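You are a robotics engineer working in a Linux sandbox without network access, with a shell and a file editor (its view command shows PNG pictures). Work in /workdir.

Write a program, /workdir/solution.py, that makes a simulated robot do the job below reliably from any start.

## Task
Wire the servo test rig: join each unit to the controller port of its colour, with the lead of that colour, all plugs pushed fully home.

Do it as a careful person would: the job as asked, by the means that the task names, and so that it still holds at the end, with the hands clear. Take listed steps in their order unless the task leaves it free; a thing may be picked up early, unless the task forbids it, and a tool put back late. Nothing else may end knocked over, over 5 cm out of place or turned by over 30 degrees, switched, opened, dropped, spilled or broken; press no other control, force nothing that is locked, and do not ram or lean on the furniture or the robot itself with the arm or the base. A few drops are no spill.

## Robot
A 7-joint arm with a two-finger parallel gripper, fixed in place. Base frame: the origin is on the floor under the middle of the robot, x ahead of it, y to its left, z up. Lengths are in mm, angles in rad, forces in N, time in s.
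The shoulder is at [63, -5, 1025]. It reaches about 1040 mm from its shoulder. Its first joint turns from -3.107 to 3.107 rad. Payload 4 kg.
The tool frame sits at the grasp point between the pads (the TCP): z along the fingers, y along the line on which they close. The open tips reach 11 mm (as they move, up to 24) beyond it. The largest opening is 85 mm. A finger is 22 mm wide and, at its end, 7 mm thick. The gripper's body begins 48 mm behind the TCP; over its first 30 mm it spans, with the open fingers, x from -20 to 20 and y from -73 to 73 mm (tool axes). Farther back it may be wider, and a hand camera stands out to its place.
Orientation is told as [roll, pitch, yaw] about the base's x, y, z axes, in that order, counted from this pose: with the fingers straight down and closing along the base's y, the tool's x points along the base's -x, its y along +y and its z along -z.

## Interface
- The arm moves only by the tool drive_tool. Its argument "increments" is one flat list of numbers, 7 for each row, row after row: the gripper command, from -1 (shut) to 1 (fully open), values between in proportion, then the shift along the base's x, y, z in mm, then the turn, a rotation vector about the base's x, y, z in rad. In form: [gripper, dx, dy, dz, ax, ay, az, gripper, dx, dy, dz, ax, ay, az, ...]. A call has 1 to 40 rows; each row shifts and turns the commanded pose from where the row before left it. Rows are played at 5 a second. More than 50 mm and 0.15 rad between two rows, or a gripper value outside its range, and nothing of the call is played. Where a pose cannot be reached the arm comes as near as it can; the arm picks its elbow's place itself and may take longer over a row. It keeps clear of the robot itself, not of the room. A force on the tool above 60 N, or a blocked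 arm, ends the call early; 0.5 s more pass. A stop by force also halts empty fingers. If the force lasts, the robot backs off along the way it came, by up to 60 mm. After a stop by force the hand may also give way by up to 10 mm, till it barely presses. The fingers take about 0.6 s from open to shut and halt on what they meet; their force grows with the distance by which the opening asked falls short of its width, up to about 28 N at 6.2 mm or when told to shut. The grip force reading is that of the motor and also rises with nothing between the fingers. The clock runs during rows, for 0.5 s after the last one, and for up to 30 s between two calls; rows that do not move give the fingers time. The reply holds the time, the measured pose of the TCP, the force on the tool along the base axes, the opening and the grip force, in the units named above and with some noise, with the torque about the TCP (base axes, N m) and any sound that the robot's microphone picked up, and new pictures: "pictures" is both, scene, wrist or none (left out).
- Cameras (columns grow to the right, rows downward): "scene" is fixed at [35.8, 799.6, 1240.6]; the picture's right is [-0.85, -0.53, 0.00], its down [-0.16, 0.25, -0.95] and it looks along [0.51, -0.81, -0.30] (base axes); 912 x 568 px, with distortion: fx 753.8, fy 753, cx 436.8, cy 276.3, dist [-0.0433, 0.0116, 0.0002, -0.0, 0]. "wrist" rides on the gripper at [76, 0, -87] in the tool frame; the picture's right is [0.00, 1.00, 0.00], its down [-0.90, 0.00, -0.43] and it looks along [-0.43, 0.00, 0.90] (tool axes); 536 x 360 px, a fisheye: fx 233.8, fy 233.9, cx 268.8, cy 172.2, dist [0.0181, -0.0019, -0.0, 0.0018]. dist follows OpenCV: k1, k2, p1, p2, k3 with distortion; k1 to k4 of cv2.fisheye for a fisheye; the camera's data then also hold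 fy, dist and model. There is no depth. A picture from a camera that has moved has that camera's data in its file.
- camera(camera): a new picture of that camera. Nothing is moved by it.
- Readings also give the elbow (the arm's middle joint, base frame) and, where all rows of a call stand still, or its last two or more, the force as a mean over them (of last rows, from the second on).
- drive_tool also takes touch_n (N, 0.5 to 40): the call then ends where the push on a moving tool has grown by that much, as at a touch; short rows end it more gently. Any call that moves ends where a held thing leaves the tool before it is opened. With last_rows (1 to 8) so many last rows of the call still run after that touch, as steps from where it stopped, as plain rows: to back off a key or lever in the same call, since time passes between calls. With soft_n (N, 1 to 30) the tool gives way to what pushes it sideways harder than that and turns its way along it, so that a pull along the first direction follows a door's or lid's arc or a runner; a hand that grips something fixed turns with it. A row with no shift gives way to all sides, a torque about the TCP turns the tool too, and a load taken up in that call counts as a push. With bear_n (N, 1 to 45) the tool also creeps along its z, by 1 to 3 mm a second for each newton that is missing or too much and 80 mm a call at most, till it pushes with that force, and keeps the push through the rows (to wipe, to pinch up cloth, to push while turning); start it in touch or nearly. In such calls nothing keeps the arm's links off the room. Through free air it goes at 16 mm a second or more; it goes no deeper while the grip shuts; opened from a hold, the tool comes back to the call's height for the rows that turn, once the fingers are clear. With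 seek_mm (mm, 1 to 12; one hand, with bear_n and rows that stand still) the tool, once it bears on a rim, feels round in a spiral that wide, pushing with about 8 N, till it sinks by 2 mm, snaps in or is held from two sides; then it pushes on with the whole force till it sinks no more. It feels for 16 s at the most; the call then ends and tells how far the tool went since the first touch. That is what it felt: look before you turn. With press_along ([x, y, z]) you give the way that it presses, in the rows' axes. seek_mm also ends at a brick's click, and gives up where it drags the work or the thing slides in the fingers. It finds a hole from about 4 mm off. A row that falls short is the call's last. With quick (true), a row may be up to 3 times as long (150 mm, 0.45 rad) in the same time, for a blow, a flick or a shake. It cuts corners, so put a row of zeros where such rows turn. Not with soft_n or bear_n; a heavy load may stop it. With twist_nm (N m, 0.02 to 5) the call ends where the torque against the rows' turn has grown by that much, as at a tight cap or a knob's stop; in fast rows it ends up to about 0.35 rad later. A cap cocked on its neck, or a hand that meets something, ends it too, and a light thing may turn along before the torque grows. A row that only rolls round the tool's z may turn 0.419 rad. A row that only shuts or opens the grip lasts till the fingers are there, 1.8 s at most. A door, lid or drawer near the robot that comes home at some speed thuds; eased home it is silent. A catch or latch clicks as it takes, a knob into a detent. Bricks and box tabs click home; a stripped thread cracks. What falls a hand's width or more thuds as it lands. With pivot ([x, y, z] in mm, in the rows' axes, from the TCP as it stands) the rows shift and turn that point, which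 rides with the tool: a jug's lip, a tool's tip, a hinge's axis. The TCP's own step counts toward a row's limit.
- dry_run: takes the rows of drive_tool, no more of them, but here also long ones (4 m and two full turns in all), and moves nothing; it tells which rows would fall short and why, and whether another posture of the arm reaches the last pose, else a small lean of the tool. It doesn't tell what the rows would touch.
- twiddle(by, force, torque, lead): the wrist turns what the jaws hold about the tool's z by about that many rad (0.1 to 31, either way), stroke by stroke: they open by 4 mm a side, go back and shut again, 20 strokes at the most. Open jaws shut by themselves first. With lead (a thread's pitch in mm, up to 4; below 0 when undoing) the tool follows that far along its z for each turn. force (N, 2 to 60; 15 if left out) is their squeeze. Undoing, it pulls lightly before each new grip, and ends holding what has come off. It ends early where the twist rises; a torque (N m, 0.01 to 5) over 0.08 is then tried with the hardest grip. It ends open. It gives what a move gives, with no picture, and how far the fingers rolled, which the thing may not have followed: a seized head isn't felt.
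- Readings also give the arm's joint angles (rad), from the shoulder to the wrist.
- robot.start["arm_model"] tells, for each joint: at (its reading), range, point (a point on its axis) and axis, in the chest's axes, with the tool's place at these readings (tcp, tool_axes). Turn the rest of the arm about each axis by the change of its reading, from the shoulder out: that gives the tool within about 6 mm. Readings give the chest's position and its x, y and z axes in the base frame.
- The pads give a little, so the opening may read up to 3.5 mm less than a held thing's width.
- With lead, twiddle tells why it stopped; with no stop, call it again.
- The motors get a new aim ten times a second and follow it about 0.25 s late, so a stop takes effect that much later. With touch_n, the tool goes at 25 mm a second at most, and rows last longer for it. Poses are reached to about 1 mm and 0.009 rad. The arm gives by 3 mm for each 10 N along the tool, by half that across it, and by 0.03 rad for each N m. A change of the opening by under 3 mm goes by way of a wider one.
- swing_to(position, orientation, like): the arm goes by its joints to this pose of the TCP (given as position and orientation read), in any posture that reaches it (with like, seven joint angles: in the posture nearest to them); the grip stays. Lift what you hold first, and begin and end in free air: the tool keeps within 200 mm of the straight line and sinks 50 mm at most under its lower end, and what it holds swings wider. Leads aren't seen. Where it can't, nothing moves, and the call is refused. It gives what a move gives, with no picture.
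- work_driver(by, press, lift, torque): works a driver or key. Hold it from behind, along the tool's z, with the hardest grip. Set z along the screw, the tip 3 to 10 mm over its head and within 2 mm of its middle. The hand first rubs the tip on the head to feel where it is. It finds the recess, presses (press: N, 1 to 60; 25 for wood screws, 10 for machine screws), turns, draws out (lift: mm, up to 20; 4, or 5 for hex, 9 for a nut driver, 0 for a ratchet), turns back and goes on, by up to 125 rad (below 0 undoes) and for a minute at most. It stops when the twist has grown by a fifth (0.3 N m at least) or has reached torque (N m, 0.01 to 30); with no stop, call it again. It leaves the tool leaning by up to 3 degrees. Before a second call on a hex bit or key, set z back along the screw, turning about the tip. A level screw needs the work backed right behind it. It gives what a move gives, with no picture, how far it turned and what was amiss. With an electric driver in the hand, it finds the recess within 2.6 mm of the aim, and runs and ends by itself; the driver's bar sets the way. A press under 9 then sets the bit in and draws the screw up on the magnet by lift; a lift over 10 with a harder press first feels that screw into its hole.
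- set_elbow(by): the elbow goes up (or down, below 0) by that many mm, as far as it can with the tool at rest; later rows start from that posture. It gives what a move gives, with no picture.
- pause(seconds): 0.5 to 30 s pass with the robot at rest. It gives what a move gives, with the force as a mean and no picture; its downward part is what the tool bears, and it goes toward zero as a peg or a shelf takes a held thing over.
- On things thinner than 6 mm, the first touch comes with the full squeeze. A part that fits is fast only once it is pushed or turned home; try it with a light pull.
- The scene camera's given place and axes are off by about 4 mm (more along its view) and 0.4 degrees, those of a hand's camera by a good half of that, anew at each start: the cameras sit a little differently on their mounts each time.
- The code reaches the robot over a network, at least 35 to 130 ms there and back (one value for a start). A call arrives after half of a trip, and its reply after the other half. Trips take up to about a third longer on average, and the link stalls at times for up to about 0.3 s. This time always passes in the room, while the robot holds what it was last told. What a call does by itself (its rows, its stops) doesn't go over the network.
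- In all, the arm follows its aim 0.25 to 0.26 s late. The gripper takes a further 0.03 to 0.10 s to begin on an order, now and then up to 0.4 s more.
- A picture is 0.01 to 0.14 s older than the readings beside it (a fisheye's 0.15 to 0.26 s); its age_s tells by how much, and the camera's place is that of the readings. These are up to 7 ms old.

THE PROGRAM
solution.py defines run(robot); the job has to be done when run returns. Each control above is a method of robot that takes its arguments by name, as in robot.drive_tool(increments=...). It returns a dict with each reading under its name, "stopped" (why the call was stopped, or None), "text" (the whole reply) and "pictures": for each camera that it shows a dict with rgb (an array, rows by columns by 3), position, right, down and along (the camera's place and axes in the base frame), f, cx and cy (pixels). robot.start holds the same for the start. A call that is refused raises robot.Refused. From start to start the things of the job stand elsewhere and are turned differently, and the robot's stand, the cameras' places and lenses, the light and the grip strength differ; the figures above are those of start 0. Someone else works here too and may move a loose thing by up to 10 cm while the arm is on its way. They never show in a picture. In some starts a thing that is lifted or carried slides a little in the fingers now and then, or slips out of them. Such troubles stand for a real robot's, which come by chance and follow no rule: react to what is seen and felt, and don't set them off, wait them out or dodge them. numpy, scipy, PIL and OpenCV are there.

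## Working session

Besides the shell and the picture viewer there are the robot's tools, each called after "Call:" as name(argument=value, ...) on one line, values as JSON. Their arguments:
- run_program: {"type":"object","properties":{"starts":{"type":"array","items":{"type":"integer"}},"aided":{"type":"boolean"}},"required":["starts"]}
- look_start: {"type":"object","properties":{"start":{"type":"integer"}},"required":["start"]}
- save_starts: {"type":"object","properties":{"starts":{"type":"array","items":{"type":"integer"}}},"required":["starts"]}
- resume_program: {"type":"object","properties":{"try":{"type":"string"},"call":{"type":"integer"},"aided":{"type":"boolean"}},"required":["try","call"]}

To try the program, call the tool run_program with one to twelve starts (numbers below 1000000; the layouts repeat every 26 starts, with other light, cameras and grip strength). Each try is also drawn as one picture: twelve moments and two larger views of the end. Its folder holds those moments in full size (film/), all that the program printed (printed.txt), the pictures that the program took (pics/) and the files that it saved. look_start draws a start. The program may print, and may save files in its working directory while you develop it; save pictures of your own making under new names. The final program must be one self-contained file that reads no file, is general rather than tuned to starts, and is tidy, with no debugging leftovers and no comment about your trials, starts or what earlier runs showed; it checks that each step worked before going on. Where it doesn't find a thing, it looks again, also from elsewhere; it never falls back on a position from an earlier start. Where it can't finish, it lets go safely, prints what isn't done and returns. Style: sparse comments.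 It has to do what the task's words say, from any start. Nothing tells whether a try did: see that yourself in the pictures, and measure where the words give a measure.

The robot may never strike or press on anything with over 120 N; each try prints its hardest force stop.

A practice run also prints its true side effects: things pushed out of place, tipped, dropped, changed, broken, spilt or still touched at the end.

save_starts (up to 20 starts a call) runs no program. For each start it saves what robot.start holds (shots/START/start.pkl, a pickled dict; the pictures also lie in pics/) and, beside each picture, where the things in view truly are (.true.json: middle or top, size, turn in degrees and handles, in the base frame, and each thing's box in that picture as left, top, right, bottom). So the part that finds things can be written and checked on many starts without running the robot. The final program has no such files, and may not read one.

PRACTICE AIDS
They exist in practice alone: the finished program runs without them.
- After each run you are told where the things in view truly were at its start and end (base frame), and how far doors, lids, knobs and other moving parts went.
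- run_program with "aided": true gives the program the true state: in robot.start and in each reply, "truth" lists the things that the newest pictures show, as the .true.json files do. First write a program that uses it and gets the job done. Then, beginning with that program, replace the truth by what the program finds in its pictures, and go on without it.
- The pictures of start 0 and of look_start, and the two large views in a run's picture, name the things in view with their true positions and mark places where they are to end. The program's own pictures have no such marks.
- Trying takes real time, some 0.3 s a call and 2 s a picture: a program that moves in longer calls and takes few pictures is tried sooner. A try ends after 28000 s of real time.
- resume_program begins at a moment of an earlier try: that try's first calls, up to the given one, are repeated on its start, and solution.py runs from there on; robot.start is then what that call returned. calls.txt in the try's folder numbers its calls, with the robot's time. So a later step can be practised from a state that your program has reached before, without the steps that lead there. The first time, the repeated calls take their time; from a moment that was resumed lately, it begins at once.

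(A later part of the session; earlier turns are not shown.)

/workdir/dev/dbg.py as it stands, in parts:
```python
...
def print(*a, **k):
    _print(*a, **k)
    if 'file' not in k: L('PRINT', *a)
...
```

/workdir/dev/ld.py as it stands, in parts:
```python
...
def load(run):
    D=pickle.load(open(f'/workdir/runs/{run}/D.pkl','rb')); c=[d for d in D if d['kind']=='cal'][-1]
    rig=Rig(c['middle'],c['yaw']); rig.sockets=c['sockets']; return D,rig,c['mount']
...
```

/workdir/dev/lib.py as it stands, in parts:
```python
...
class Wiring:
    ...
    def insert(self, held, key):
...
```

```bash
cd /workdir/dev; cat p2.py; cat dbg.py
```

```text
@dataclass
class Plug:
    """Pose of the middle of a plug's body; its x axis points toward the pin."""
    colour: str
    middle: np.ndarray
    yaw: float
    rise: float = 0.0
    roll: float = 0.0
    misfit: float = 0.0
    backdrop: np.ndarray = None

    @property
    def axes(self):
        return turned(self.yaw, self.rise, self.roll)

    def along(self, by):
        return self.middle + by * self.axes[:, 0]

    def moved(self, by):
        return replace(self, middle=self.middle + turned(self.yaw) @ by[:3], yaw=self.yaw + by[3],
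                       rise=self.rise + by[4], roll=self.roll + by[5])

    def skin(self):
        """Points over the plug's top, from its sleeve to its pin."""
        half, wide = BODY_LENGTH[self.colour] / 2, BODY_WIDTH[self.colour] / 2
        body = product(np.linspace(-half, half, 10), np.linspace(-wide, wide, 5), [4.0])
        line = product(np.arange(-half - 18, half + PIN_LENGTH[self.colour], 3.0), (-2.0, 2.0), [1.0])
        return self.middle + np.array([*body, *line]) @ self.axes.T

    def solids(self):
        """Corner points of the body, of the sleeve behind it, and of the room where the cord may run."""
        half, angle = BODY_LENGTH[self.colour] / 2, np.arange(20) * np.pi / 10
        circle = np.column_stack([0 * angle, np.cos(angle), np.sin(angle)])
        section = circle * AXIS_HEIGHT
        if self.colour == "blue":
            section = circle * 1.5 + np.sign(circle + 1e-9) * [0, BODY_WIDTH["blue"] / 2 - 1.5, AXIS_HEIGHT - 1.5]
        end = -half - SLEEVE_LENGTH
        rings = [((section, half), (section, -half)), ((circle * 3.9, -half), (circle * 2.7, end)),
                 ((circle * 3.5, end + 1), (circle * 9, end - 12))]
        axes = self.axes
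        return [self.middle + np.vstack([ring + [x, 0, 0] for ring, x in pair]) @ axes.T for pair in rings]


def depth_inside(outline, pixels):
    """How far the pixels lie inside the convex hull of the outline's points."""
    hull = outline[cv2.convexHull(outline.astype("f4"), returnPoints=False).ravel()]
    edges = np.roll(hull, -1, 0) - hull
    lengths = np.linalg.norm(edges, axis=1)
    normals = (edges[:, ::-1] * [-1, 1] / (lengths[:, None] + 1e-9))[lengths > 0.05]
    return (pixels @ normals.T - (hull[lengths > 0.05] * normals).sum(1)).min(1)


def outline_evidence(view, plug, band):
    """The pixels on and around a plug's outline, and how far each is covered by its colour."""
    body, sleeve, cord = (view.project(points) for points in plug.solids())
    both = np.vstack([body, sleeve])
    low = np.maximum(both.min(0) - band - 2, 0).astype(int)
    high = np.minimum(both.max(0) + band + 3, view.clear.shape[::-1]).astype(int)
    if (high - low < 8).any():
        return None
    crop = np.s_[low[1]:high[1], low[0]:high[0]]
    pixels = np.indices(high[::-1] - low[::-1]).reshape(2, -1).T[:, ::-1] + low.astype(float)
    in_body = depth_inside(body, pixels)
    inside = np.maximum(in_body, depth_inside(sleeve, pixels))
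    amount = cv2.morphologyEx(view.maps[plug.colour][crop], cv2.MORPH_CLOSE, np.ones((3, 3))).ravel()
    usable = view.open_to[plug.colour][crop].ravel() > 0
    core = usable & (in_body > 0)
    if core.sum() < max(0.5 * (in_body > 0).sum(), 30):
        return None
    level = max(0.9 * np.percentile(amount[core], 60), 0.45)
    chosen = usable & (np.abs(inside) < band) & ((depth_inside(cord, pixels) < -1) | (in_body > -1))
    if plug.backdrop is not None:
        chosen &= depth_inside(view.project(plug.backdrop), pixels) < -3
    if chosen.sum() < 30:
        return None
    return view, pixels[chosen], np.minimum(amount[chosen] / level, 1)


def fit_plug(plug, views, slack=(30, 30, 1.5, 1.0, 0.05, 0.05), rounds=(7, 4)):
    """Fits the plug's outline to the views; 'slack' is how far its place and angles are expected to be off.

    The seventh value that is fitted swells the outline by so many pixels, for blur.
    """
    slack, values = np.array(slack, float), np.zeros(7)
    for band in rounds:
        evidence = [e for e in (outline_evidence(view, plug.moved(values), band) for view in views) if e]
        if not evidence:
            return None

        def errors(values):
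            body, sleeve, _ = plug.moved(values).solids()
            parts = []
            for view, pixels, covered in evidence:
                inside = np.maximum(*(depth_inside(view.project(solid), pixels) for solid in (body, sleeve)))
                parts.append(0.5 + 0.5 * np.tanh((inside + values[6]) * 3.2 / band) - covered)
            return parts

        def misfit(scaled):
            values = scaled * scale
            return np.concatenate(errors(values) + [0.5 * values[:6] / slack, [values[6]]])

        scale = np.array([1, 1, 1, 0.05, 0.05, 0.05, 1])
        values = scale * (least_squares(lambda x: misfit(x - 10), values / scale + 10, diff_step=2e-3, loss="soft_l1",
                                        f_scale=0.5, xtol=5e-4, ftol=1e-3, max_nfev=15).x - 10)
    fitted = plug.moved(values)
    fitted.misfit = max(0.1 * abs(values[6]), *(np.sqrt(np.mean(part ** 2)) for part in errors(values)))
    return fitted


def plug_template(colour, yaw):
    """Weights on a 1 mm grid (rows run out from the rig, columns to its left) that answer to a lying plug."""
    out, side = np.mgrid[-32:33, -32:33]
    along = side * np.sin(yaw) - out * np.cos(yaw)
    across = np.abs(side * np.cos(yaw) + out * np.sin(yaw))
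    half, wide = BODY_LENGTH[colour] / 2, BODY_WIDTH[colour] / 2
    zones = [((np.abs(along) < half - 1) & (across < wide - 1), 0.8),
             ((along < -half) & (along > -half - 13) & (across < 2.5), 0.2),
             ((np.abs(along) < half) & (across > wide + 3) & (across < wide + 7), -0.5),
             ((along < -half - 4) & (along > -half - 10) & (across > 6) & (across < 9), -0.15),
             ((along > half + 3) & (along < half + 13) & (across < 5), -0.35)]
    return sum(zone * weight / zone.sum() for zone, weight in zones).astype("f4")


def find_loose_plugs(views, rig, count):
    """Up to count[colour] plugs of each colour that lie on the bench in front of the rig."""
    out, side = np.mgrid[-40:250, -600:600].astype(float)
    amounts = agreed_colours(views, rig.point(side, out, AXIS_HEIGHT), 470)
    free = (out > 3) | (np.abs(side) > BOARD_HALF_LENGTH)
    found = []
    for colour in HUES:
        amount = cv2.morphologyEx((amounts[colour] * free).astype("f4"), cv2.MORPH_CLOSE, np.ones((5, 5)))
        hidden = np.max([amounts[other] for other in HUES if other != colour], 0) > 0.5
        amount = np.where(hidden, np.maximum(amount, 0.4), amount).astype("f4")
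        bulk, plugs = cv2.blur(amount * ~hidden, (11, 11)), []
        padded, yaws = np.pad(amount, 46), np.arange(36) * np.pi / 18
        while len(plugs) < 5 and bulk.max() > 0.5 and count[colour]:
            row, col = np.unravel_index(np.argmax(bulk), bulk.shape)
            crop = padded[row:row + 93, col:col + 93]
            scores = np.array([cv2.matchTemplate(crop, plug_template(colour, yaw), cv2.TM_CCORR) for yaw in yaws])
            k, down, right = np.unravel_index(np.argmax(scores), scores.shape)
            spot = side[row, col] + right - 14, out[row, col] + down - 14
            plug = Plug(colour, rig.point(*spot, AXIS_HEIGHT), wrap(rig.yaw + yaws[k]))
            bulk[np.hypot(side - side[row, col], out - out[row, col]) < 12] = 0
            bulk[np.hypot(side - spot[0], out - spot[1]) < 19] = 0
            if all(np.linalg.norm(plug.middle - other.middle) > 12 for _, other in plugs):
                plugs.append((scores.max(), plug))
        plugs.sort(key=lambda pair: -pair[0])
        found += [plug for score, plug in plugs[:count[colour]] if score > 0.5]
    return found


# ---------------- development logging ----------------
import pickle, time
np.set_printoptions(precision=1, suppress=True, linewidth=200)
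_log = open('log.txt', 'w'); _D = []; _W = [None]
def L(*a): print(f"[{_W[0].arm.reply['time_s']:.0f}]", *a, file=_log, flush=True)
_print = print
def print(*a, **k):
    _print(*a, **k)
    if 'file' not in k: L('PRINT', *a)
def _truth():
    t = _W[0].arm.reply.get('truth') or []
    return [x for x in (t['things'] if isinstance(t, dict) else t) if 'plug' in x['name']]
def _err(p):
    T = [t for t in _truth() if t['name'].startswith(p.colour)]
    if not T: return ''
    t = min(T, key=lambda t: np.linalg.norm(t['centre'] - p.middle))
    return f"err {p.axes.T @ (p.along((PIN_LENGTH[p.colour]-8)/2) - t['centre'])} yaw {(np.degrees(p.yaw)-t['yaw'])%180-90:.0f} tilt {t['tilt']}"
def _P(p):
    return None if p is None else f"{p.colour[0]}{np.round(_W[0].rig.local(p.middle)*[1,1,1],1)} y{np.degrees(p.yaw):.0f} r{np.degrees(p.rise):.0f} m{p.misfit:.2f}"
def _wrap(owner, name, after):
    f = owner[name] if isinstance(owner, dict) else getattr(owner, name)
    def g(*a, **k):
        r = f(*a, **k); after(r, *a, **k); return r
    owner.__setitem__(name, g) if isinstance(owner, dict) else setattr(owner, name, g)
def _save(kind, **k):
    _D.append(dict(kind=kind, t=_W[0].arm.reply['time_s'], **k)); pickle.dump(_D, open('D.pkl', 'wb'))
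_G = globals()
_wrap(Wiring, '__init__', lambda r, s, robot: _W.__setitem__(0, s))
def _vinit(r, s, picture, *a, **k):
    s.t = _W[0].arm.reply['time_s']; s.pic = picture; s.truth = _truth(); s.opening = a[1] if len(a) > 1 else 85
_wrap(View, '__init__', _vinit)
def _V(vs): return [dict(pic=v.pic, opening=v.opening, truth=v.truth, t=v.t, wood=v.wood) for v in vs]
_wrap(_G, 'find_controller', lambda r, *a: L('controller', r[0].middle, round(float(r[1]), 2), [np.round(v.wood, 2).tolist() for v in a[0]]))
def _cal(r, *a):
    L('cal', r[0].middle, round(r[0].yaw, 4), r[1][:3], a[2:])
    _save('cal', middle=r[0].middle, yaw=r[0].yaw, sockets=r[0].sockets, mount=r[1])
_wrap(_G, 'calibrate', _cal)
def _look(r, s, shift):
    L('LOOK gaps', {k[0][0] + k[1][0]: round(g, 1) for k, g in s.gaps.items() if g is not None}, 'q', np.round(s.arm.joints, 2).tolist())
    L('   loose', ' '.join(f"{p.colour[0]}({s.rig.local(p.middle)[0]:.0f},{s.rig.local(p.middle)[1]:.0f},{np.degrees(p.yaw):.0f})" for p in r.loose))
    _save('look', views=_V(r.views), loose=[vars(p) for p in r.loose], cords=r.cords, gaps=dict(s.gaps))
_wrap(Wiring, 'look', _look)
_fit = fit_plug; _last = []
def fit_plug(p, vs, **k):
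    r = _fit(p, vs, **k); _last.append(r); return r
_insp = Wiring.inspect
def _inspect(s, plug, views):
    _last.clear()
    try:
        r = _insp(s, plug, views); _save('inspect', views=_V(r[1][-1:]), plug=vars(r[0])); return r
    finally: L('inspect', _P(plug), '->', [(_P(p), _err(p)) for p in _last[1:] or _last if p])
Wiring.inspect = _inspect
_wrap(_G, 'plan_grasp', lambda r, arm, rig, p, *a, **k: k or L('  grasp', _P(p), r and f"open {r.opening} lean {r.lean} room {r.room:.1f} back {np.linalg.norm(r.back_out):.0f} roll {(r.axes[2,1]):.2f} at {r.axes.T@(p.middle-r.position)}"))
_wrap(_G, 'plan_tow', lambda r, arm, rig, p, st: L('  TOW', _P(p), r and (rig.local(r[0].position), 'room', round(r[0].room, 1), 'shift side,out', rig.local(rig.middle + r[1])[:2])))
_wrap(Wiring, 'close_on', lambda r, s, g: L('  closed', s.arm.width, s.arm.position - g.position))
def _seen(r, s, held):
    p = held.plug(s.arm)
    L('  held', held.middle, 'off', r and round(r, 1), 'misfit', _last[-1] and round(_last[-1].misfit, 2), _err(p), 'w', s.arm.width, 'F', s.arm.force, 'z', round(s.arm.position[2], 1))
    _save('held', pic=s.arm.picture(), p=s.arm.position, R=s.arm.axes, held=dict(vars(held), middle=held.middle.copy()), truth=_truth(), off=r)
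_wrap(Wiring, 'see_held', _seen)
_held = [None]
_wrap(Wiring, 'hand_for', lambda r, s, held, key, *a: _held.__setitem__(0, (held, key)))
_push = Wiring.push
def _p(s, limit, bias, *e):
    tr = []; go = s.arm.go
    def g(*a, **k):
        r = go(*a, **k); tr.append(f"{s.gap(_held[0][0]):.1f}:" + ','.join(f'{v:.0f}' for v in s.arm.force - bias)); return r
    s.arm.go = g
    try: _push(s, limit, bias, *e)
    finally:
        del s.arm.go; h, key = _held[0]
        L('  push', key, ' '.join(tr), 'yz', (h.plug(s.arm).middle - s.rig.sockets[key])[1:])
Wiring.push = _p
_wrap(Arm, '_read', lambda r, s, reply: _W[0] and (reply.get('stopped') or reply.get('sound')) and L('  STOP', reply.get('stopped'), reply.get('sound'), s.position, s.force))
_wrap(Arm, 'grip', lambda r, s, *a, **k: 'seek_mm' in k and L('  SEEK', r, s.force, round(_W[0].gap(_held[0][0]), 1), (_held[0][0].plug(s).middle - _W[0].rig.sockets[_held[0][1]])[1:], repr(s.reply['text'][:420])))
```

```bash
cd /workdir/dev; sed -n 1,300p p3.py
```

```text
def seated_plug(rig, key, gap=0.0):
    socket = rig.sockets[key]
    corners = [socket + x * PATCH_SIZE[0] / 2 * rig.left + z * PATCH_SIZE[1] / 2 * UP for x in (-1, 1) for z in (-1, 1)]
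    return Plug(key[0], socket - (BODY_LENGTH[key[0]] / 2 + gap) * rig.inward, rig.yaw, backdrop=np.array(corners))


def plug_gap(views, rig, key):
    """How far the plug in a socket stands off its face; None if the socket is empty."""
    views = sorted(views, key=lambda view: np.linalg.norm(view.place - rig.sockets[key]))[:3]
    out, across = np.meshgrid(np.arange(17.0, 28.0), np.arange(-3.0, 4.0))
    points = rig.sockets[key] - out[..., None] * rig.inward + across[..., None] * rig.left
    if agreed_colours(views, points)[key[0]].mean() < 0.55:
        return None
    plug = fit_plug(seated_plug(rig, key, 2.0), views, slack=(30, 0.5, 0.01, 0.01, 0.001, 0.001))
    return None if plug is None else float(rig.local(plug.middle)[1] - BODY_LENGTH[key[0]] / 2)


def find_cords(views, rig, plugs, around=None):
    """For each colour, points on its lead, in the air or on the bench."""
    side, out = np.meshgrid(np.arange(-520.0, 520.0, 2.0), np.arange(-20.0, 190.0, 2.0))
    keep = (out > 7) | (np.abs(side) > BOARD_HALF_LENGTH)
    if around is not None:
        keep &= np.linalg.norm(rig.point(side, out, 0.0) - around, axis=-1) < 90
    grid = rig.point(side[keep][:, None], out[keep][:, None], np.arange(2.0, 31.0, 2.0))
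    amounts = [agreed_colours(views, part, 420, 240) for part in np.array_split(grid, 1 + len(grid) // 20000)]
    cords = {}
    for colour in HUES:
        points = grid[np.vstack([part[colour] for part in amounts]) > (0.2 if colour == "blue" else 0.5)]
        for plug in plugs:
            if plug.colour == colour:
                x, y, _ = ((points - plug.middle) @ plug.axes).T
                points = np.vstack([points[(np.abs(x) > 32) | (np.abs(y) > 18)], plug.skin()])
        cords[colour] = points
    return cords


@dataclass
class Stock:
    """What one round of pictures shows before the rig."""
    views: list
    loose: list
    seated: list
    cords: dict
    nudge: float = 0.0  # how far the fingers may come down on other cords

    def others(self, plug):
        return np.vstack([points for colour, points in self.cords.items() if colour != plug.colour])


@dataclass
class Grasp:
    position: np.ndarray
    axes: np.ndarray
    opening: float
    lean: float
    room: float
    back_out: np.ndarray


def hand_room(position, axes, opening, points):
    """How far the points are from being under the hand."""
    x, y, z = ((points + UP - position) @ axes).T
    deep, wide = hand_size(opening, FINGER_TIP - z)
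    return np.max([np.abs(x) - deep, np.abs(y) - wide, z - FINGER_TIP], 0).min(initial=99)


def plan_grasp(arm, rig, plug, stock, socket=None, on_body=True):
    """The way to take a lying plug, or a spot of its lead, that leaves the hand the most room; None if none does."""
    offsets, least_room = ((-2.0, 0.5, -5.0, -8.0), -1.5) if on_body else ((0.0,), 0.5)
    own = stock.cords[plug.colour]
    x, y, _ = ((own - plug.middle) @ plug.axes).T
    cords = np.vstack([stock.others(plug), own[(np.abs(y) > 18) | (x > 36)]])
    cords = cords[np.linalg.norm(cords - plug.middle, axis=1) < 110]
    solids = np.vstack([np.zeros((0, 3))] + [other.skin() for other in stock.seated]
                       + [other.skin() for other in stock.loose if other.colour != plug.colour])
    x, y, z = ((cords - plug.middle) @ plug.axes).T
    width, front = BODY_WIDTH[plug.colour], BODY_LENGTH[plug.colour] / 2 + PIN_LENGTH[plug.colour] + 6

    # With something over its front, the plug is drawn back along the bench before it is lifted.
    over = (z > 6) & (np.abs(y) < width / 2 + 3) & (x > 0)
    back_out = (x[over].min(initial=front) - front) * heading(plug.yaw)

    # Each way: offset along the plug, play of the fingers, roll, lean and height of the tips over the bench.
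    ways = list(product(offsets, (11.0, 7.0), (0, 0.08, -0.08, 0.16, -0.16, 0.24, -0.24), (0.15, 0.0, 0.28), [0.8]))
    if on_body:
        ways += product(offsets, [7.0], [0], [0.0], [4.3])
    best, best_worth = None, -np.inf
    for offset, play, roll, lean, floor in ways:
        cost = (0.12 * abs(offset - offsets[0]) + 0.3 * (11 - play) + 5 * abs(lean - 0.15)
                + abs(roll) * (30 if plug.colour == "blue" else 10))
        if 5 - cost < best_worth:
            continue
        axes = turned(plug.yaw, plug.rise, roll) @ tool_axes(0.0, lean)
        position = plug.along(offset) - GRIP_DEPTH * axes[:, 2]
        outline = position + hand_outline(width + play) @ axes.T
        lift = max(rig.bench + floor - outline[:, 2].min(), 0.0)
        position, outline = position + lift * UP, outline + lift * UP
        stretch = arm.stretch(position + 20 * UP, axes)
        if socket is not None:
            stretch = max(stretch, arm.stretch(socket - 12 * rig.inward + 20 * UP, tool_axes(rig.yaw, lean)))
        from_rig = min(rig.room(outline), rig.room(outline + back_out))
        room = min(hand_room(position, axes, width + play, cords), from_rig - 1)
        if floor > 4 and room < -1.5:
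            # Tips that stay higher than a cord is thick only press it down; it must not get between them.
            pinched = (np.abs(x - offset) < 12) & (np.abs(y) < (width + play) / 2 + 1) & (z > 2)
            room = room if pinched.any() else -1.5
        worth = min(room, 5) - cost - 1.2 * lift - 0.3 * max(stretch - REACH, 0)
        if (worth > best_worth and lift < 2.8 and room >= least_room - stock.nudge and from_rig > 0.5
                and stretch < REACH + 15 and hand_room(position, axes, width + play, solids) > 0):
            best, best_worth = Grasp(position, axes, width + play, lean, room, back_out), worth
    return best


def openness(plug, points):
    """How far the points keep from where the fingers take a plug, and from the way up of its pin."""
    x, y, _ = ((points - plug.middle) @ turned(plug.yaw)).T
    at_grip = np.maximum(np.abs(x + 2) - 12, np.abs(y) - 20)
    at_pin = np.maximum(np.abs(x - 20) - 10, np.abs(y) - 8)
    return np.minimum(at_grip, at_pin + 6).min(initial=99)


def trace_cord(plug, cord, steps):
    """Follows a cord away from its plug in steps of 10 mm: (point, heading back to the plug, whether seen there)."""
    point, yaw = plug.along(-20), plug.yaw
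    for _ in range(steps):
        near = cord[np.linalg.norm((cord - point + 10 * heading(yaw))[:, :2], axis=1) < 7]
        if len(near):
            back = point - near.mean(0)
            yaw += np.clip(wrap(np.arctan2(back[1], back[0]) - yaw), -0.5, 0.5)
        point = point - 10 * heading(yaw)
        yield point, yaw, len(near) > 0


def unseen_plugs(rig, stock):
    """For leads with one plug seated and the other not in sight, a plug at the far end of the cord."""
    for seated in stock.seated:
        if sum(other.colour == seated.colour for other in stock.seated + stock.loose) == 1:
            *_, (point, yaw, _) = trace_cord(seated, stock.cords[seated.colour], 26)
            yield Plug(seated.colour, np.r_[point[:2], rig.bench + AXIS_HEIGHT], wrap(yaw + np.pi))


def plan_tow(arm, rig, plug, stock):
    """A grasp on a plug's lead and a shift along the bench that bring the plug into the open, or None."""
    spots = [(plug.along(by), plug.yaw) for by in (0, 14, -16)]
    spots += [(np.r_[point[:2], rig.bench + 5], yaw)
              for point, yaw, seen in trace_cord(plug, stock.cords[plug.colour], 16) if seen]
    others = stock.others(plug)
    raised = others[rig.local(others)[:, 2] > 12]
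    anchors = [other.middle for other in stock.seated if other.colour == plug.colour]
    best, best_worth = None, -np.inf
    for point, yaw in spots:
        facing = rig.yaw + wrap(2 * (yaw - rig.yaw)) / 2
        distance = np.linalg.norm(point - plug.middle)
        grasp = plan_grasp(arm, rig, Plug(plug.colour, point, facing), stock, on_body=distance < 1)
        if grasp is None:
            continue
        outline = grasp.position + hand_outline(grasp.opening) @ grasp.axes.T
        turns = np.arange(-4, 4) * np.pi / 4 if distance < 50 else (-0.4, 0, 0.4)
        for turn, length in product(turns, (20, 35, 50, 65)):
            shift = -length * heading(yaw + turn)
            moved = replace(plug, middle=plug.middle + (shift if distance < 50 else -length * heading(plug.yaw)))
            side, out, _ = rig.local(moved.middle)
            room = min(openness(moved, others), rig.room(moved.skin()) - 22, 150 - out, 480 - abs(side), 12)
            swept = min(hand_room(grasp.position + part * shift, grasp.axes, 6.0, raised) for part in (0.3, 0.65, 1))
            strain = sum(abs(np.linalg.norm(moved.middle - anchor) - min(np.linalg.norm(plug.middle - anchor), 215))
                         for anchor in anchors)
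            worth = room + min(grasp.room, 5) - 0.06 * length - 0.04 * distance - 0.08 * strain
            if (worth > best_worth and swept > -stock.nudge and rig.room(outline + shift) > 1
                    and rig.local(point + shift)[1] < 155):
                best, best_worth = (grasp, shift), worth
    return best


def bezier(*knots):
    t = np.linspace(0, 1, 60)[:, None]
    return sum(weight * knot for weight, knot in
               zip(((1 - t) ** 3, 3 * t * (1 - t) ** 2, 3 * t * t * (1 - t), t ** 3), knots))


def forecast(rig, colour, loose, free, cord):
    """For each further stage of a lead: roughly where it will lie, and the plug and socket that come next."""
    side_of = {end: rig.local(rig.sockets[colour, end])[0] for end in ("port", "unit")}
    seated = [seated_plug(rig, (colour, end)).skin() for end in side_of]
    outward = np.sign(side_of["unit"] - side_of["port"])
    loose = sorted(loose, key=lambda plug: outward * rig.local(plug.middle)[0])
    if len(loose) < len(free) and loose and outward * (rig.local(loose[0].middle)[0] - side_of["unit"]) > 0:
        free = free[1:]
    stages = [(cord, plug, key) for plug, key in zip(loose[:1], free)]
    if len(loose) == 2:
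        side, out, _ = rig.local(loose[1].middle)
        plug = Plug(colour, rig.point(side_of["port"] + outward * min(abs(side - side_of["port"]), 225),
                                      out + 0.25 * (118 - out), AXIS_HEIGHT),
                    rig.yaw + outward * (np.pi / 2 - 0.75 * (118 - out) / 130))
        arc = bezier(rig.point(side_of["port"], 36, 0), rig.point(side_of["port"], 125, 0), plug.along(-130),
                     plug.along(-22))
        stages.append((np.vstack([arc, plug.skin(), seated[0]]), plug, free[1]))
    bulge = 245 - 0.66 * abs(side_of["unit"] - side_of["port"])
    loop = bezier(*(rig.point(side_of[end], out, 0) for end, out in
                    (("port", 36), ("port", bulge), ("unit", bulge), ("unit", 36))))
    return stages + [(np.vstack([loop, *seated]) if stages else cord, None, None)]


def rank_steps(rig, stock, free):
    """Next (plug, socket) pairs, first those after which the fewest plugs will lie under other leads."""
    leads = [forecast(rig, colour, [plug for plug in stock.loose if plug.colour == colour],
                      [key for key in free if key[0] == colour], stock.cords[colour]) for colour in HUES]

    @lru_cache(None)
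    def hindrance(k, stage, other, other_stage):
        _, plug, key = leads[k][stage]
        points = leads[other][other_stage][0]
        way = np.linspace(plug.middle, rig.sockets[key] - 55 * rig.inward, 25)[:, None, :2]
        crossed = other_stage > 0 and stage == 0 and (np.linalg.norm(way - points[:, :2], axis=2) < 5).any()
        return np.logaddexp(0, 1 - openness(plug, points) / 4) + 0.5 * crossed

    @lru_cache(None)
    def options(state):
        found = []
        for k, stage in enumerate(state):
            if leads[k][stage][1] is not None:
                cost = sum(hindrance(k, stage, j, state[j]) for j in range(len(leads)) if j != k)
                later = options(state[:k] + (stage + 1,) + state[k + 1:])
                found.append((cost + (later[0][0] if later else 0.0), k))
        return sorted(found)

    steps = [leads[k][0][1:] for _, k in options((0,) * len(leads))]
    return steps + [(other, (plug.colour, "unit")) for plug, _ in steps for other in stock.loose
                    if other.colour == plug.colour and other is not plug]


@dataclass
class Held:
    """A plug in the fingers: its middle in the tool frame, and the lean at which it is level."""
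    colour: str
    middle: np.ndarray
    lean: float

    def plug(self, arm):
        axes = arm.axes @ tool_axes(0.0, self.lean).T
        roll, fall, yaw = Rotation.from_matrix(axes).as_euler("xyz")
        return Plug(self.colour, arm.position + arm.axes @ self.middle, yaw, -fall, roll)


class Wiring:
    # Poses of the hand for pictures: side, out and height in the rig's frame, yaw and lean.
    SURVEY = [(215, 45, 125, 0.0, 0.45), (190, 45, 115, -0.7, 0.15), (75, 35, 120, 0.6, 0.4), (0, 75, 115, 0.0, 0.0),
              (-75, 35, 120, -0.6, 0.4), (-190, 45, 115, 0.7, 0.15), (-215, 45, 125, 0.0, 0.45)]
    LOOKS = [(-300, 35, 130, 0.0, 0.1), (-150, 140, 130, 0.0, 0.35), (0, 35, 130, 0.0, 0.1),
             (150, 140, 130, 0.0, 0.35), (300, 35, 130, 0.0, 0.1)]

    def __init__(self, robot):
        self.arm = Arm(robot)
        self.mount = np.zeros(6)
        self.wood = None
        self.rig = None
        self.gaps = dict.fromkeys(product(HUES, ("port", "unit")))
        self.failures = dict.fromkeys(HUES, 0)

    def snap(self, position, axes, opening=85.0):
        arm = self.arm
        if not arm.go(arm.within_reach(position, axes), axes, opening=opening, rest=2, pictures="wrist"):
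            raise Trouble(f"the hand was stopped: {arm.reply['stopped']}")
        return View(arm.picture(), self.mount, opening, self.wood)

    def tour(self, poses, shift=0.0):
        rig = self.rig
        if rig.local(self.arm.position)[0] * poses[0][0] < 0:
            poses = poses[::-1]
        views = []
        for side, out, height, yaw, lean in poses:
            views.append(self.snap(rig.point(side + shift, out, height), tool_axes(rig.yaw + yaw, lean)))
            self.arm.settle(tolerance=6)
        return views

    def find_rig(self):
        for x, y, lean in ((560, 40, 0.45), (520, -60, 0.55), (560, 150, 0.3), (480, 0, 0.3)):
            views = [self.snap([x, y + by, 1090], tool_axes(0.0, lean)) for by in (-70, 70)]
            self.rig, score = find_controller(views, Rig([660, y, 880], 0.0), (220, 160, 45))
            if score > 0.4:
                self.wood = views[0].wood
                return
        raise Trouble("the rig is not found")

    def survey(self):
        for shift in (0.0, 25.0, -25.0):
            views = self.tour(self.SURVEY, shift)
            rig, score = find_controller(views[2:5], self.rig, (24, 24, 15), np.arange(-2, 3) * 0.06)
            try:
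                if score > 0.4:
                    self.rig, self.mount = calibrate(views, rig)
                    self.rig, self.mount = calibrate(views, self.rig, self.feel_bench(views))
                    return
            except Trouble as trouble:
                print(trouble)
                self.withdraw()
        raise Trouble("the sockets could not be measured")

    def feel_bench(self, views):
```

```bash
cd /workdir/dev; sed -n 300,600p p3.py; cat ../runs/021_start300002/printed.txt; cat kin.py
```

```text
    def feel_bench(self, views):
        """Touches the bench at a clear spot and returns its height."""
        arm, rig = self.arm, self.rig
        cords = np.vstack(list(find_cords(views, rig, []).values()))
        spots = [rig.point(side, out, 0.0) for side in range(-180, 181, 20) for out in range(60, 141, 10)]
        spot = max(spots, key=lambda spot: np.linalg.norm((cords - spot)[:, :2], axis=1).min(initial=999))
        axes = tool_axes(rig.yaw, 0.15)
        contact = spot - FINGER_TIP * axes[:, 2]
        arm.follow([(contact + 100 * UP, axes), (contact + 22 * UP, axes)], opening=13.0, rest=1)
        missed = arm.go(contact + 7 * UP, step=3.0, touch_n=3) and arm.go(contact - 5 * UP, step=1.0, touch_n=2.5)
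        bench = (arm.position + hand_outline(13.0) @ arm.axes.T)[:, 2].min()
        self.withdraw()
        if missed or abs(bench - rig.bench) > 3:
            raise Trouble("the bench is not felt where it is seen")
        return bench

    def withdraw(self):
        """Straight up from wherever the hand is."""
        arm = self.arm
        arm.go(arm.aim + max(self.rig.bench + SAFE_HEIGHT - arm.aim[2], 0) * UP, step=30)

    def stand_clear(self):
        arm = self.arm
        if self.rig is not None:
            self.withdraw()
            arm.go(arm.aim + 80 * UP - 100 * self.rig.inward)

    def look(self, shift):
        """Takes stock of the sockets, the loose plugs and the cords."""
        arm, rig = self.arm, self.rig
        if abs(arm.joints[4]) > 3.0 or arm.joints[5] > -0.3:
            arm.take_posture()
        views = self.tour(self.LOOKS, shift)
        self.gaps = {key: plug_gap(views, rig, key) for key in rig.sockets}
        count = {colour: sum(self.gaps[colour, end] is None for end in ("port", "unit")) for colour in HUES}
        loose = find_loose_plugs(views, rig, count)
        seated = [seated_plug(rig, key, gap) for key, gap in self.gaps.items() if gap is not None]
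        return Stock(views, loose, seated, find_cords(views, rig, loose))

    def inspect(self, plug, views):
        """Measures a loose plug from close above; returns it and the views that show it."""
        arm = self.arm
        axes = tool_axes(plug.yaw, 0.15)
        above = plug.middle - GRIP_DEPTH * axes[:, 2] + 48 * UP
        while self.rig.room(above + hand_outline(24.0) @ axes.T) < 6:
            above -= 4 * self.rig.inward
        arm.go(arm.within_reach(above + 55 * UP, axes), axes, opening=24.0)
        close = self.snap(above, axes, 24.0)
        views = [view for view in views if np.linalg.norm(view.place - plug.middle) < 340]
        rough = fit_plug(plug, [close], slack=(30, 30, 0.01, 1.0, 0.001, 0.001), rounds=(10, 6))
        if rough is None or rough.misfit > 0.3:
            raise Trouble(f"the {plug.colour} plug is not where it was seen")
        fine = fit_plug(rough, views + [close], rounds=(4,))
        if fine is None or fine.misfit > 0.33:
            raise Trouble(f"the views of the {plug.colour} plug do not agree")
        if abs(fine.rise) < 0.11 and self.rig.local(fine.middle)[2] < AXIS_HEIGHT + 3:
            fine = fit_plug(rough, [close], slack=(30, 30, 0.01, 1.0, 0.001, 0.001), rounds=(4,)) or rough
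        return fine, views + [close]

    def see_held(self, held):
        """Where along its own axis the held plug shows, counted from where it should be."""
        expected = held.plug(self.arm)
        view = View(self.arm.picture(), self.mount, wood=self.wood)
        seen = fit_plug(expected, [view], slack=(30, 3, 0.01, 0.01, 0.001, 0.001), rounds=(10, 6, 4))
        if seen is None or seen.misfit > 0.3:
            return None
        return float((seen.middle - expected.middle) @ expected.axes[:, 0])

    def close_on(self, grasp):
        arm = self.arm
        arm.follow([(np.r_[grasp.position[:2], arm.aim[2]], grasp.axes), (grasp.position + 36 * UP, grasp.axes)],
                   opening=grasp.opening, step=30, rest=1)
        arm.settle(np.array([0, 0, GRIP_DEPTH]), tolerance=0.8)
        if not arm.go(grasp.position, step=3.6, rest=1, touch_n=4) and arm.position[2] > grasp.position[2] + 1.5:
            raise Trouble("something is in the way of the fingers")
        arm.grip(0.0, rest=4, pictures="wrist")

    def take(self, plug, grasp):
        arm = self.arm
        self.close_on(grasp)
        if abs(arm.width - BODY_WIDTH[plug.colour]) > 1.5:
            raise Trouble(f"the fingers have not got the {plug.colour} plug alone: {arm.width:.1f} mm")
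        held = Held(plug.colour, arm.axes.T @ (plug.middle - arm.position) * [1, 0, 1], grasp.lean)
        off = self.see_held(held)
        if off is None or abs(off) > 3:
            raise Trouble(f"the {plug.colour} plug does not sit right in the fingers")
        held.middle += tool_axes(0.0, held.lean).T @ [off, 0, 0]
        return held

    def hand_for(self, held, key, out, up=0.0):
        """The hand's pose that holds the plug's body that far before a socket."""
        axes = tool_axes(self.rig.yaw, held.lean)
        return seated_plug(self.rig, key, out).middle + up * UP - axes @ held.middle, axes

    def carry(self, held, grasp, key):
        arm, rig = self.arm, self.rig
        stand_off = PIN_LENGTH[held.colour] + 24
        path = [(arm.aim + 3 * UP + by * grasp.back_out, arm.aim_axes) for by in (0, 1) if grasp.back_out.any()]
        lifted = arm.aim + grasp.back_out + (CARRY_HEIGHT - AXIS_HEIGHT) * UP
        clear = lifted - max(55 - rig.local(lifted)[1], 0) * rig.inward
        path += [(lifted, arm.aim_axes), (clear, arm.aim_axes),
                 self.hand_for(held, key, stand_off, CARRY_HEIGHT - SOCKET_HEIGHT), self.hand_for(held, key, stand_off)]
        if not arm.follow(path, step=16, turn=0.11, rest=2, pictures="wrist"):
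            raise Trouble(f"the {held.colour} plug is not carried to its socket: {arm.reply['stopped']}")
        off = self.see_held(held)
        if off is None or abs(off) > 3 or abs(arm.width - BODY_WIDTH[held.colour]) > 1.5:
            raise Trouble(f"the {held.colour} plug has slipped")
        held.middle += tool_axes(0.0, held.lean).T @ [off, 0, 0]

    def gap(self, held):
        return self.rig.local(held.plug(self.arm).middle)[1] - BODY_LENGTH[held.colour] / 2

    def push(self, limit, bias, enough=lambda: False):
        """Pushes toward the rig until the force reaches the limit, giving way sideways."""
        arm, inward = self.arm, self.rig.inward
        for _ in range(14):
            force = arm.force - bias
            along = -force @ inward
            if along > limit - 1 or enough():
                return
            step = np.clip((limit - along) / NEWTONS_PER_MM, 1.5, 5.0)
            if not arm.go(arm.aim + step * inward + 0.2 * (force + along * inward), step=2.5, rest=2):
                raise Trouble(f"the push was stopped: {arm.reply['stopped']}")

    def insert(self, held, key):
        arm, pin = self.arm, PIN_LENGTH[held.colour]
        tip = held.middle + tool_axes(0.0, held.lean).T @ [BODY_LENGTH[held.colour] / 2 + pin, 0, 0]
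        arm.go(*self.hand_for(held, key, pin + 7), step=10, rest=3)
        bias = arm.force
        arm.go(*self.hand_for(held, key, pin + 2.5), rest=1)
        arm.settle(tip)

        def entered():
            return self.gap(held) < pin - 3

        self.push(9.0, bias, entered)
        for feel_round in (False, True):
            if feel_round:
                arm.grip(0.0, bear_n=9, seek_mm=6, press_along=self.rig.inward.tolist())
                arm.aim, arm.aim_axes = arm.position, arm.axes
            if entered():
                self.push(HOME_FORCE, bias)
            if self.gap(held) < 3.5:
                return
        arm.go(arm.position - (pin + 8) * self.rig.inward, step=5)
        raise Trouble(f"the {held.colour} plug does not go into its socket")

    def let_go(self, colour):
        arm = self.arm
        arm.go(arm.position, step=5)
        if arm.opening == 0:
            arm.grip(BODY_WIDTH[colour] + 9, rest=3)
        arm.go(arm.aim + 25 * UP, step=12)
        self.withdraw()

    def put_back(self, grasp):
        """Lowers a carried plug to where it was taken from."""
        arm = self.arm
        spot = grasp.position + grasp.back_out
        over = spot + (CARRY_HEIGHT - AXIS_HEIGHT) * UP
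        if arm.opening == 0 and arm.position[2] > spot[2] + 10 and arm.width > 2:
            arm.follow([(np.r_[arm.aim[:2], over[2]], arm.aim_axes), (over, grasp.axes), (spot + 18 * UP, grasp.axes)],
                       step=16, turn=0.11)
            arm.go(spot + UP, step=3.0, touch_n=3)

    def connect(self, plug, grasp, key):
        try:
            held = self.take(plug, grasp)
            self.carry(held, grasp, key)
            self.insert(held, key)
        except Trouble:
            self.put_back(grasp)
            raise
        finally:
            self.let_go(plug.colour)

    def tow(self, plug, stock):
        """Drags a plug that can't be taken into the open, by its cord if need be. Returns whether there was a way."""
        arm, rig = self.arm, self.rig
        plan = plan_tow(arm, rig, plug, stock)
        if plan is None:
            return False
        grasp, shift = plan
        print(f"moving the {plug.colour} plug into the open")
        lift = 7 if openness(plug, stock.others(plug)) < 0 else 18
        yaw = wrap(plug.yaw - rig.yaw)
        axes = turned(np.clip(yaw, -2.0, 2.0) - yaw) @ grasp.axes
        try:
            self.close_on(grasp)
            if arm.width < 1:
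                raise Trouble(f"the fingers have missed the {plug.colour} lead")
            end = grasp.position + shift
            arm.follow([(grasp.position + lift * UP, grasp.axes), (end + lift * UP, axes), (end + 2 * UP, axes)],
                       step=5, touch_n=5)
        finally:
            self.let_go(plug.colour)
        return True

    def press_home(self, key):
        arm = self.arm
        held = Held(key[0], np.array([0.0, 0.0, GRIP_DEPTH]) + tool_axes(0.0, 0.15).T @ [3, 0, 0], 0.15)
        position, axes = self.hand_for(held, key, self.gaps[key])
        arm.follow([(position + 80 * UP, axes), (position + 18 * UP, axes)], opening=BODY_WIDTH[key[0]] + 9, rest=1)
        arm.settle(held.middle)
        if arm.go(position, step=3.0, rest=2, touch_n=4):
            bias = arm.force
            arm.grip(0.0, rest=4)
            self.push(HOME_FORCE, bias)
        self.let_go(key[0])

    def next_step(self, stock, idle):
        """Plugs in one plug or moves one into the open. After rounds without progress, other plugs come first."""
        arm, rig = self.arm, self.rig
        stock.nudge = 3.0 * max(idle - 2, 0)
        steps = rank_steps(rig, stock, [key for key, gap in self.gaps.items() if gap is None])
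        first = idle // 4 % max(len(steps), 1)
        for plug, key in steps[first:] + steps[:first]:
            takeable = self.failures[plug.colour] < 2 and abs(wrap(plug.yaw - rig.yaw)) < 2.5
            if takeable and plan_grasp(arm, rig, plug, stock, rig.sockets[key]):
                self.failures[plug.colour] += 1
                others = [other for other in stock.loose if other is not plug]
                plug, views = self.inspect(plug, stock.views)
                close = replace(stock, cords=find_cords(views, rig, others, plug.middle))
                grasp = plan_grasp(arm, rig, plug, close, rig.sockets[key])
                if grasp is not None:
                    self.connect(plug, grasp, key)
                    self.failures[plug.colour] = 0
                    return
                self.withdraw()
            self.failures[plug.colour] = 0
            if self.tow(plug, stock):
                return
        if idle < 2 or not any(self.tow(plug, stock) for plug in unseen_plugs(rig, stock)):
            raise Trouble("no loose plug can be taken")

    def undone(self):
        return [key for key, gap in self.gaps.items() if gap is None or gap > HOME_GAP]

    def work(self):
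        self.arm.take_posture()
        self.find_rig()
        self.survey()
        fewest, idle = np.inf, 0
        while idle < 16:
            idle += 1
            try:
                stock = self.look((-40.0, 0.0, 40.0)[idle % 3])
                undone = self.undone()
                if not undone:
                    return
                if len(undone) < fewest:
                    fewest, idle = len(undone), 0
                proud = [key for key in undone if self.gaps[key] is not None]
                if proud and (idle < 3 or len(proud) == len(undone)):
                    self.press_home(proud[idle % len(proud)])
                else:
                    self.next_step(stock, idle)
            except (Trouble, self.arm.robot.Refused) as trouble:
                print(trouble)
                self.withdraw()
        raise Trouble("the work makes no more progress")


def run(robot):
    wiring = Wiring(robot)
    try:
        wiring.work()
        print("All four leads are plugged in.")
    except (Trouble, robot.Refused) as trouble:
        print(f"Stopped: {trouble}. Not plugged home: {', '.join(' '.join(key) for key in wiring.undone())}.")
    finally:
        wiring.stand_clear()
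[ 370.7  -65.8 1168.1] [-2.23 -0.5  -1.22  1.43 -0.49  1.86 -2.23]
refused [ 505.41   89.33 1066.96] [ 0.35  0.1   0.4   1.8   2.7  -0.95  0.15] it found no way there; nothing moved
refused [ 343.56 -332.64 1374.49] [-1.37 -0.3  -0.68  1.56  0.58  0.92 -1.44] it found no way there; nothing moved
ok [-1.8  -0.4  -0.95  1.49  0.04  1.39 -1.84] -> [-1.79 -0.4  -0.94  1.5   0.04  1.39 -1.84] [323.7, -219.7, 1247.6] None
refused [ 343.56 -332.64 1374.49] [-1.37 -0.3  -0.68  1.56  0.58  0.92 -1.44] it found no way there; nothing moved
the arm does not get into its working posture
import numpy as np, pickle
from scipy.spatial.transform import Rotation as Rot
from scipy.optimize import least_squares
R0=np.diag([-1.,1,-1])
class Arm:
    def __init__(s,st):
        m=st['arm_model']; s.at=np.array(m['at']); s.rng=np.array(m['range']); s.pt=np.array(m['point']); s.ax=np.array(m['axis']); s.ax/=np.linalg.norm(s.ax,axis=1)[:,None]
        s.tcp=np.array(m['tcp']); s.axes=np.array(m['tool_axes']).T; s.c=np.array(st['chest position'])
    def fk(s,q,pts=False):
        R=np.eye(3); t=np.zeros(3); P=[]
        for a,p,d in zip(s.ax,s.pt,np.array(q)-s.at):
            P.append(R@p+t+s.c)
            Q=Rot.from_rotvec(a*d).as_matrix(); t=t+R@(p-Q@p); R=R@Q
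        if pts: return np.array(P)
        return R@s.tcp+t+s.c, R@s.axes
    def ik(s,p,R,like,w=0.5):
        def f(q):
            a,B=s.fk(q); return np.r_[a-p,300*Rot.from_matrix(B@R.T).as_rotvec(),w*(q-like)]
        r=least_squares(f,np.clip(like,s.rng[:,0]+.02,s.rng[:,1]-.02),bounds=(s.rng[:,0]+.01,s.rng[:,1]-.01)); return r.x,np.linalg.norm(r.fun[:6])
def tool(yaw,lean): return Rot.from_euler('xyz',[0,-lean,yaw]).as_matrix()@R0
if __name__=='__main__':
    np.set_printoptions(precision=2,suppress=True,linewidth=150)
    A=Arm(pickle.load(open('../shots/0/start.pkl','rb')))
    for s in (3,4,8,25):
        d=pickle.load(open(f'../shots/{s}/start.pkl','rb')); p,R=A.fk(d['joint angles']); print(p-d['position'],Rot.from_matrix(R@R0).as_euler('xyz'))
    print(A.fk(np.zeros(7),True),A.fk(np.zeros(7)))
    for like in ([0,0.3,0,1.5,0,1.3,3],[0.4,0.5,0.5,1.5,2.8,-1.3,0],[-0.4,0.5,-0.5,1.5,-2.8,-1.3,0],[0.4,0.5,0.5,1.5,-2.8,-1.3,0]):
        print(like)
        for p,y in (((600,0,880),0),((730,300,880),0),((730,-350,880),0),((700,350,860),1.57),((675,-435,860),-1.57),((450,20,860),-1.57),((450,-100,860),1.57),((530,543,860),1.57)):
            q,e=A.ik(np.array(p),tool(y,0.35),np.array(like)); print('  ',p,y,q,round(e,1),A.fk(q,True)[3])
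```

```bash
cd /workdir; ls runs/021_start300002 runs/021_start300002/*/ ; ls shots | wc -l; python3 - <<'E'
import pickle,numpy as np
np.set_printoptions(precision=2,suppress=True,linewidth=150)
d=pickle.load(open('shots/0/start.pkl','rb'))
print(d.keys()); 
for k,v in d['arm_model'].items(): print(k,np.array(v))
E
```

```text
runs/021_start300002:
calls.txt
film
film.png
pics
printed.txt
solution.py

runs/021_start300002/film/:
00_0s.png
01_0s.png
02_0s.png
03_0s.png
04_0s.png
05_0s.png
06_3s.png
07_3s.png
08_3s.png
09_3s.png
10_3s.png
11_3s.png

runs/021_start300002/pics/:
000_scene.json
000_scene.png
000_wrist.json
000_wrist.png
139
dict_keys(['stopped', 'text', 'time_s', 'position', 'orientation', 'force', 'torque', 'gripper_width', 'grip_force', 'joint angles', 'elbow', 'chest position', 'chest axes', 'pictures', 'arm_model'])
at [ 0.5   0.26 -0.16  1.28  0.04  1.6   2.49]
range [[-3.05  3.05]
 [-2.2   2.2 ]
 [-3.05  3.05]
 [ 0.03  2.53]
 [-3.05  3.05]
 [-2.04  2.04]
 [-3.05  3.05]]
point [[  60.     0.  -128.4]
 [  62.6   -4.7    0. ]
 [ 112.4   15.   203.5]
 [ 155.4   45.3  407.3]
 [ 317.3  176.6  414.5]
 [ 401.4  240.8  418.1]
 [ 401.3  241.   250.6]]
axis [[ 0.    0.    1.  ]
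 [-0.48  0.88  0.  ]
 [-0.22 -0.12 -0.97]
 [-0.61  0.79  0.04]
 [-0.8  -0.61 -0.03]
 [-0.61  0.8   0.  ]
 [-0.    0.    1.  ]]
slides [False False False False False False False]
tcp [401.3 241.  108.6]
tool_axes [[-1.  0. -0.]
 [ 0.  1.  0.]
 [ 0.  0. -1.]]
```

Call:
look_start(start=300002)

```text
time_s: 0.0
position: [370.7, -65.8, 1168.1]
orientation: [0.0, -0.002, 0.0]
force: [0.4, -0.3, -0.2]
torque: [-0.01, 0.03, 0.0]
gripper_width: 85.1
grip_force: 0.0
joint angles: [-2.232, -0.499, -1.222, 1.433, -0.487, 1.857, -2.234]
elbow: [178.9, 171.1, 1393.1]
chest position: [0.0, -0.1, 1024.9]
chest axes: [[1.0, 0.0, 0.0], [0.0, 1.0, 0.0], [0.0, 0.0, 1.0]]
pictures: runs/022_start300002/pics/000_scene.png, runs/022_start300002/pics/000_wrist.png
```

View /workdir/runs/022_start300002/pics/000_scene.png

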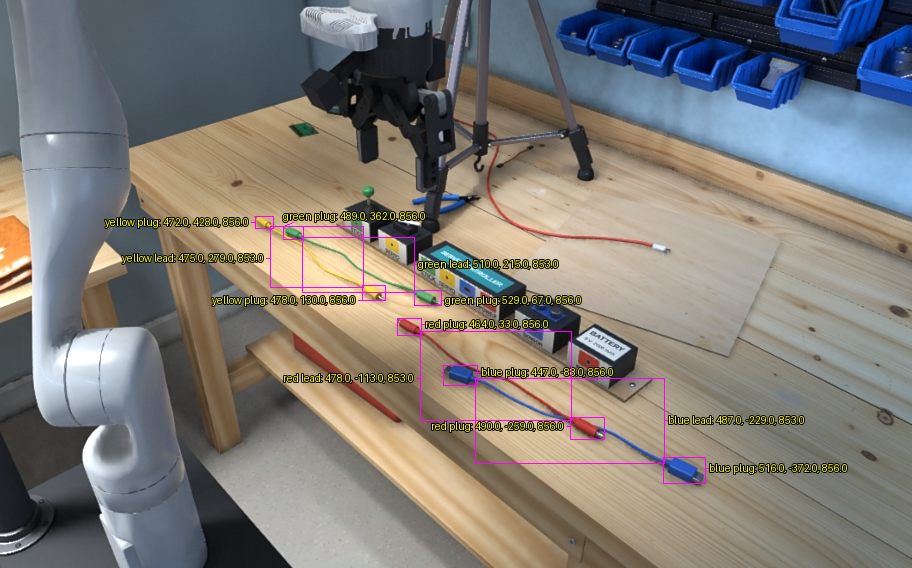

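```bash
cd /workdir; cat runs/022_start300002/pics/000_scene.json; python3 - <<'E'
import pickle,numpy as np,glob,sys
sys.path.insert(0,'dev')
np.set_printoptions(precision=2,suppress=True,linewidth=150)
P=[]
for f in glob.glob('shots/*/start.pkl'):
    d=pickle.load(open(f,'rb')); P.append(d['pictures']['scene']['position'])
P=np.array(P); print(P[np.argsort(P[:,1])][::4].round())
E
```

```text
{"position": [-70.8, -612.0, 1502.7], "right": [0.7346, -0.6786, 0.0], "down": [-0.3683, -0.3987, -0.8398], "along": [0.5699, 0.6169, -0.5428], "f": 759.6, "cx": 436.8, "cy": 276.3, "fy": 758.8, "dist": [-0.0433, 0.0116, 0.0002, -0.0, 0], "model": "radial", "age_s": 0.054}[[ 287. -918. 1209.]
 [  21. -770. 1203.]
 [ 669. -724. 1596.]
 [ -41. -681. 1291.]
 [ -48. -619. 1259.]
 [ 795. -576. 1521.]
 [ 908. -516. 1491.]
 [ 999. -352. 1626.]
 [1137. -313. 1615.]
 [1038. -291. 1720.]
 [1162. -186. 1592.]
 [1186. -128. 1615.]
 [1035. -114. 1707.]
 [ 837.  -99. 1883.]
 [ 779.  -58. 1879.]
 [ 924.  -36. 1768.]
 [ 558.  -22. 1915.]
 [ 761.  -14. 1879.]
 [ 755.    4. 1904.]
 [ 754.   15. 1907.]
 [ 837.   21. 1867.]
 [ 842.   30. 1852.]
 [ 847.   47. 1858.]
 [1077.   60. 1724.]
 [ 581.   70. 1913.]
 [1068.   91. 1752.]
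 [ 630.  114. 1909.]
 [ 571.  135. 1924.]
 [1060.  183. 1731.]
 [ 913.  449. 1740.]
 [ 509.  633. 1616.]
 [  -3.  694. 1307.]
 [ -93.  740. 1396.]
 [  68.  807. 1211.]
 [ 128.  897. 1186.]]
```

```bash
cd /workdir/runs; for d in 0{10,11,17,19}_*; do echo -n "$d:$(grep -c swing_to $d/calls.txt) "; done; echo; head -5 017_start200034/calls.txt | cut -c1-300; head -c 1500 021_start300002/calls.txt
```

```text
010_start10:1 010_start14:2 010_start15:2 010_start16:1 010_start17:1 010_start18:1 010_start19:1 010_start20:1 010_start22:1 010_start24:1 010_start25:1 010_start6:1 011_start100001:1 011_start100002:1 011_start100003:1 011_start100004:1 011_start100005:1 011_start100006:1 011_start100007:1 011_start100008:2 017_start100005:1 017_start100006:1 017_start200021:1 017_start200031:1 017_start200034:1 017_start200035:1 017_start200051:1 017_start200100:1 019_start300001:1 019_start300002:1 019_start300003:2 019_start300004:1 019_start300005:1 019_start300006:1 019_start300007:1 019_start300008:1 
1 13.6 s swing_to
2 15.2 s drive_tool
3 17.1 s drive_tool
4 20.2 s drive_tool
5 22.4 s drive_tool
1 2.6 s swing_to
```

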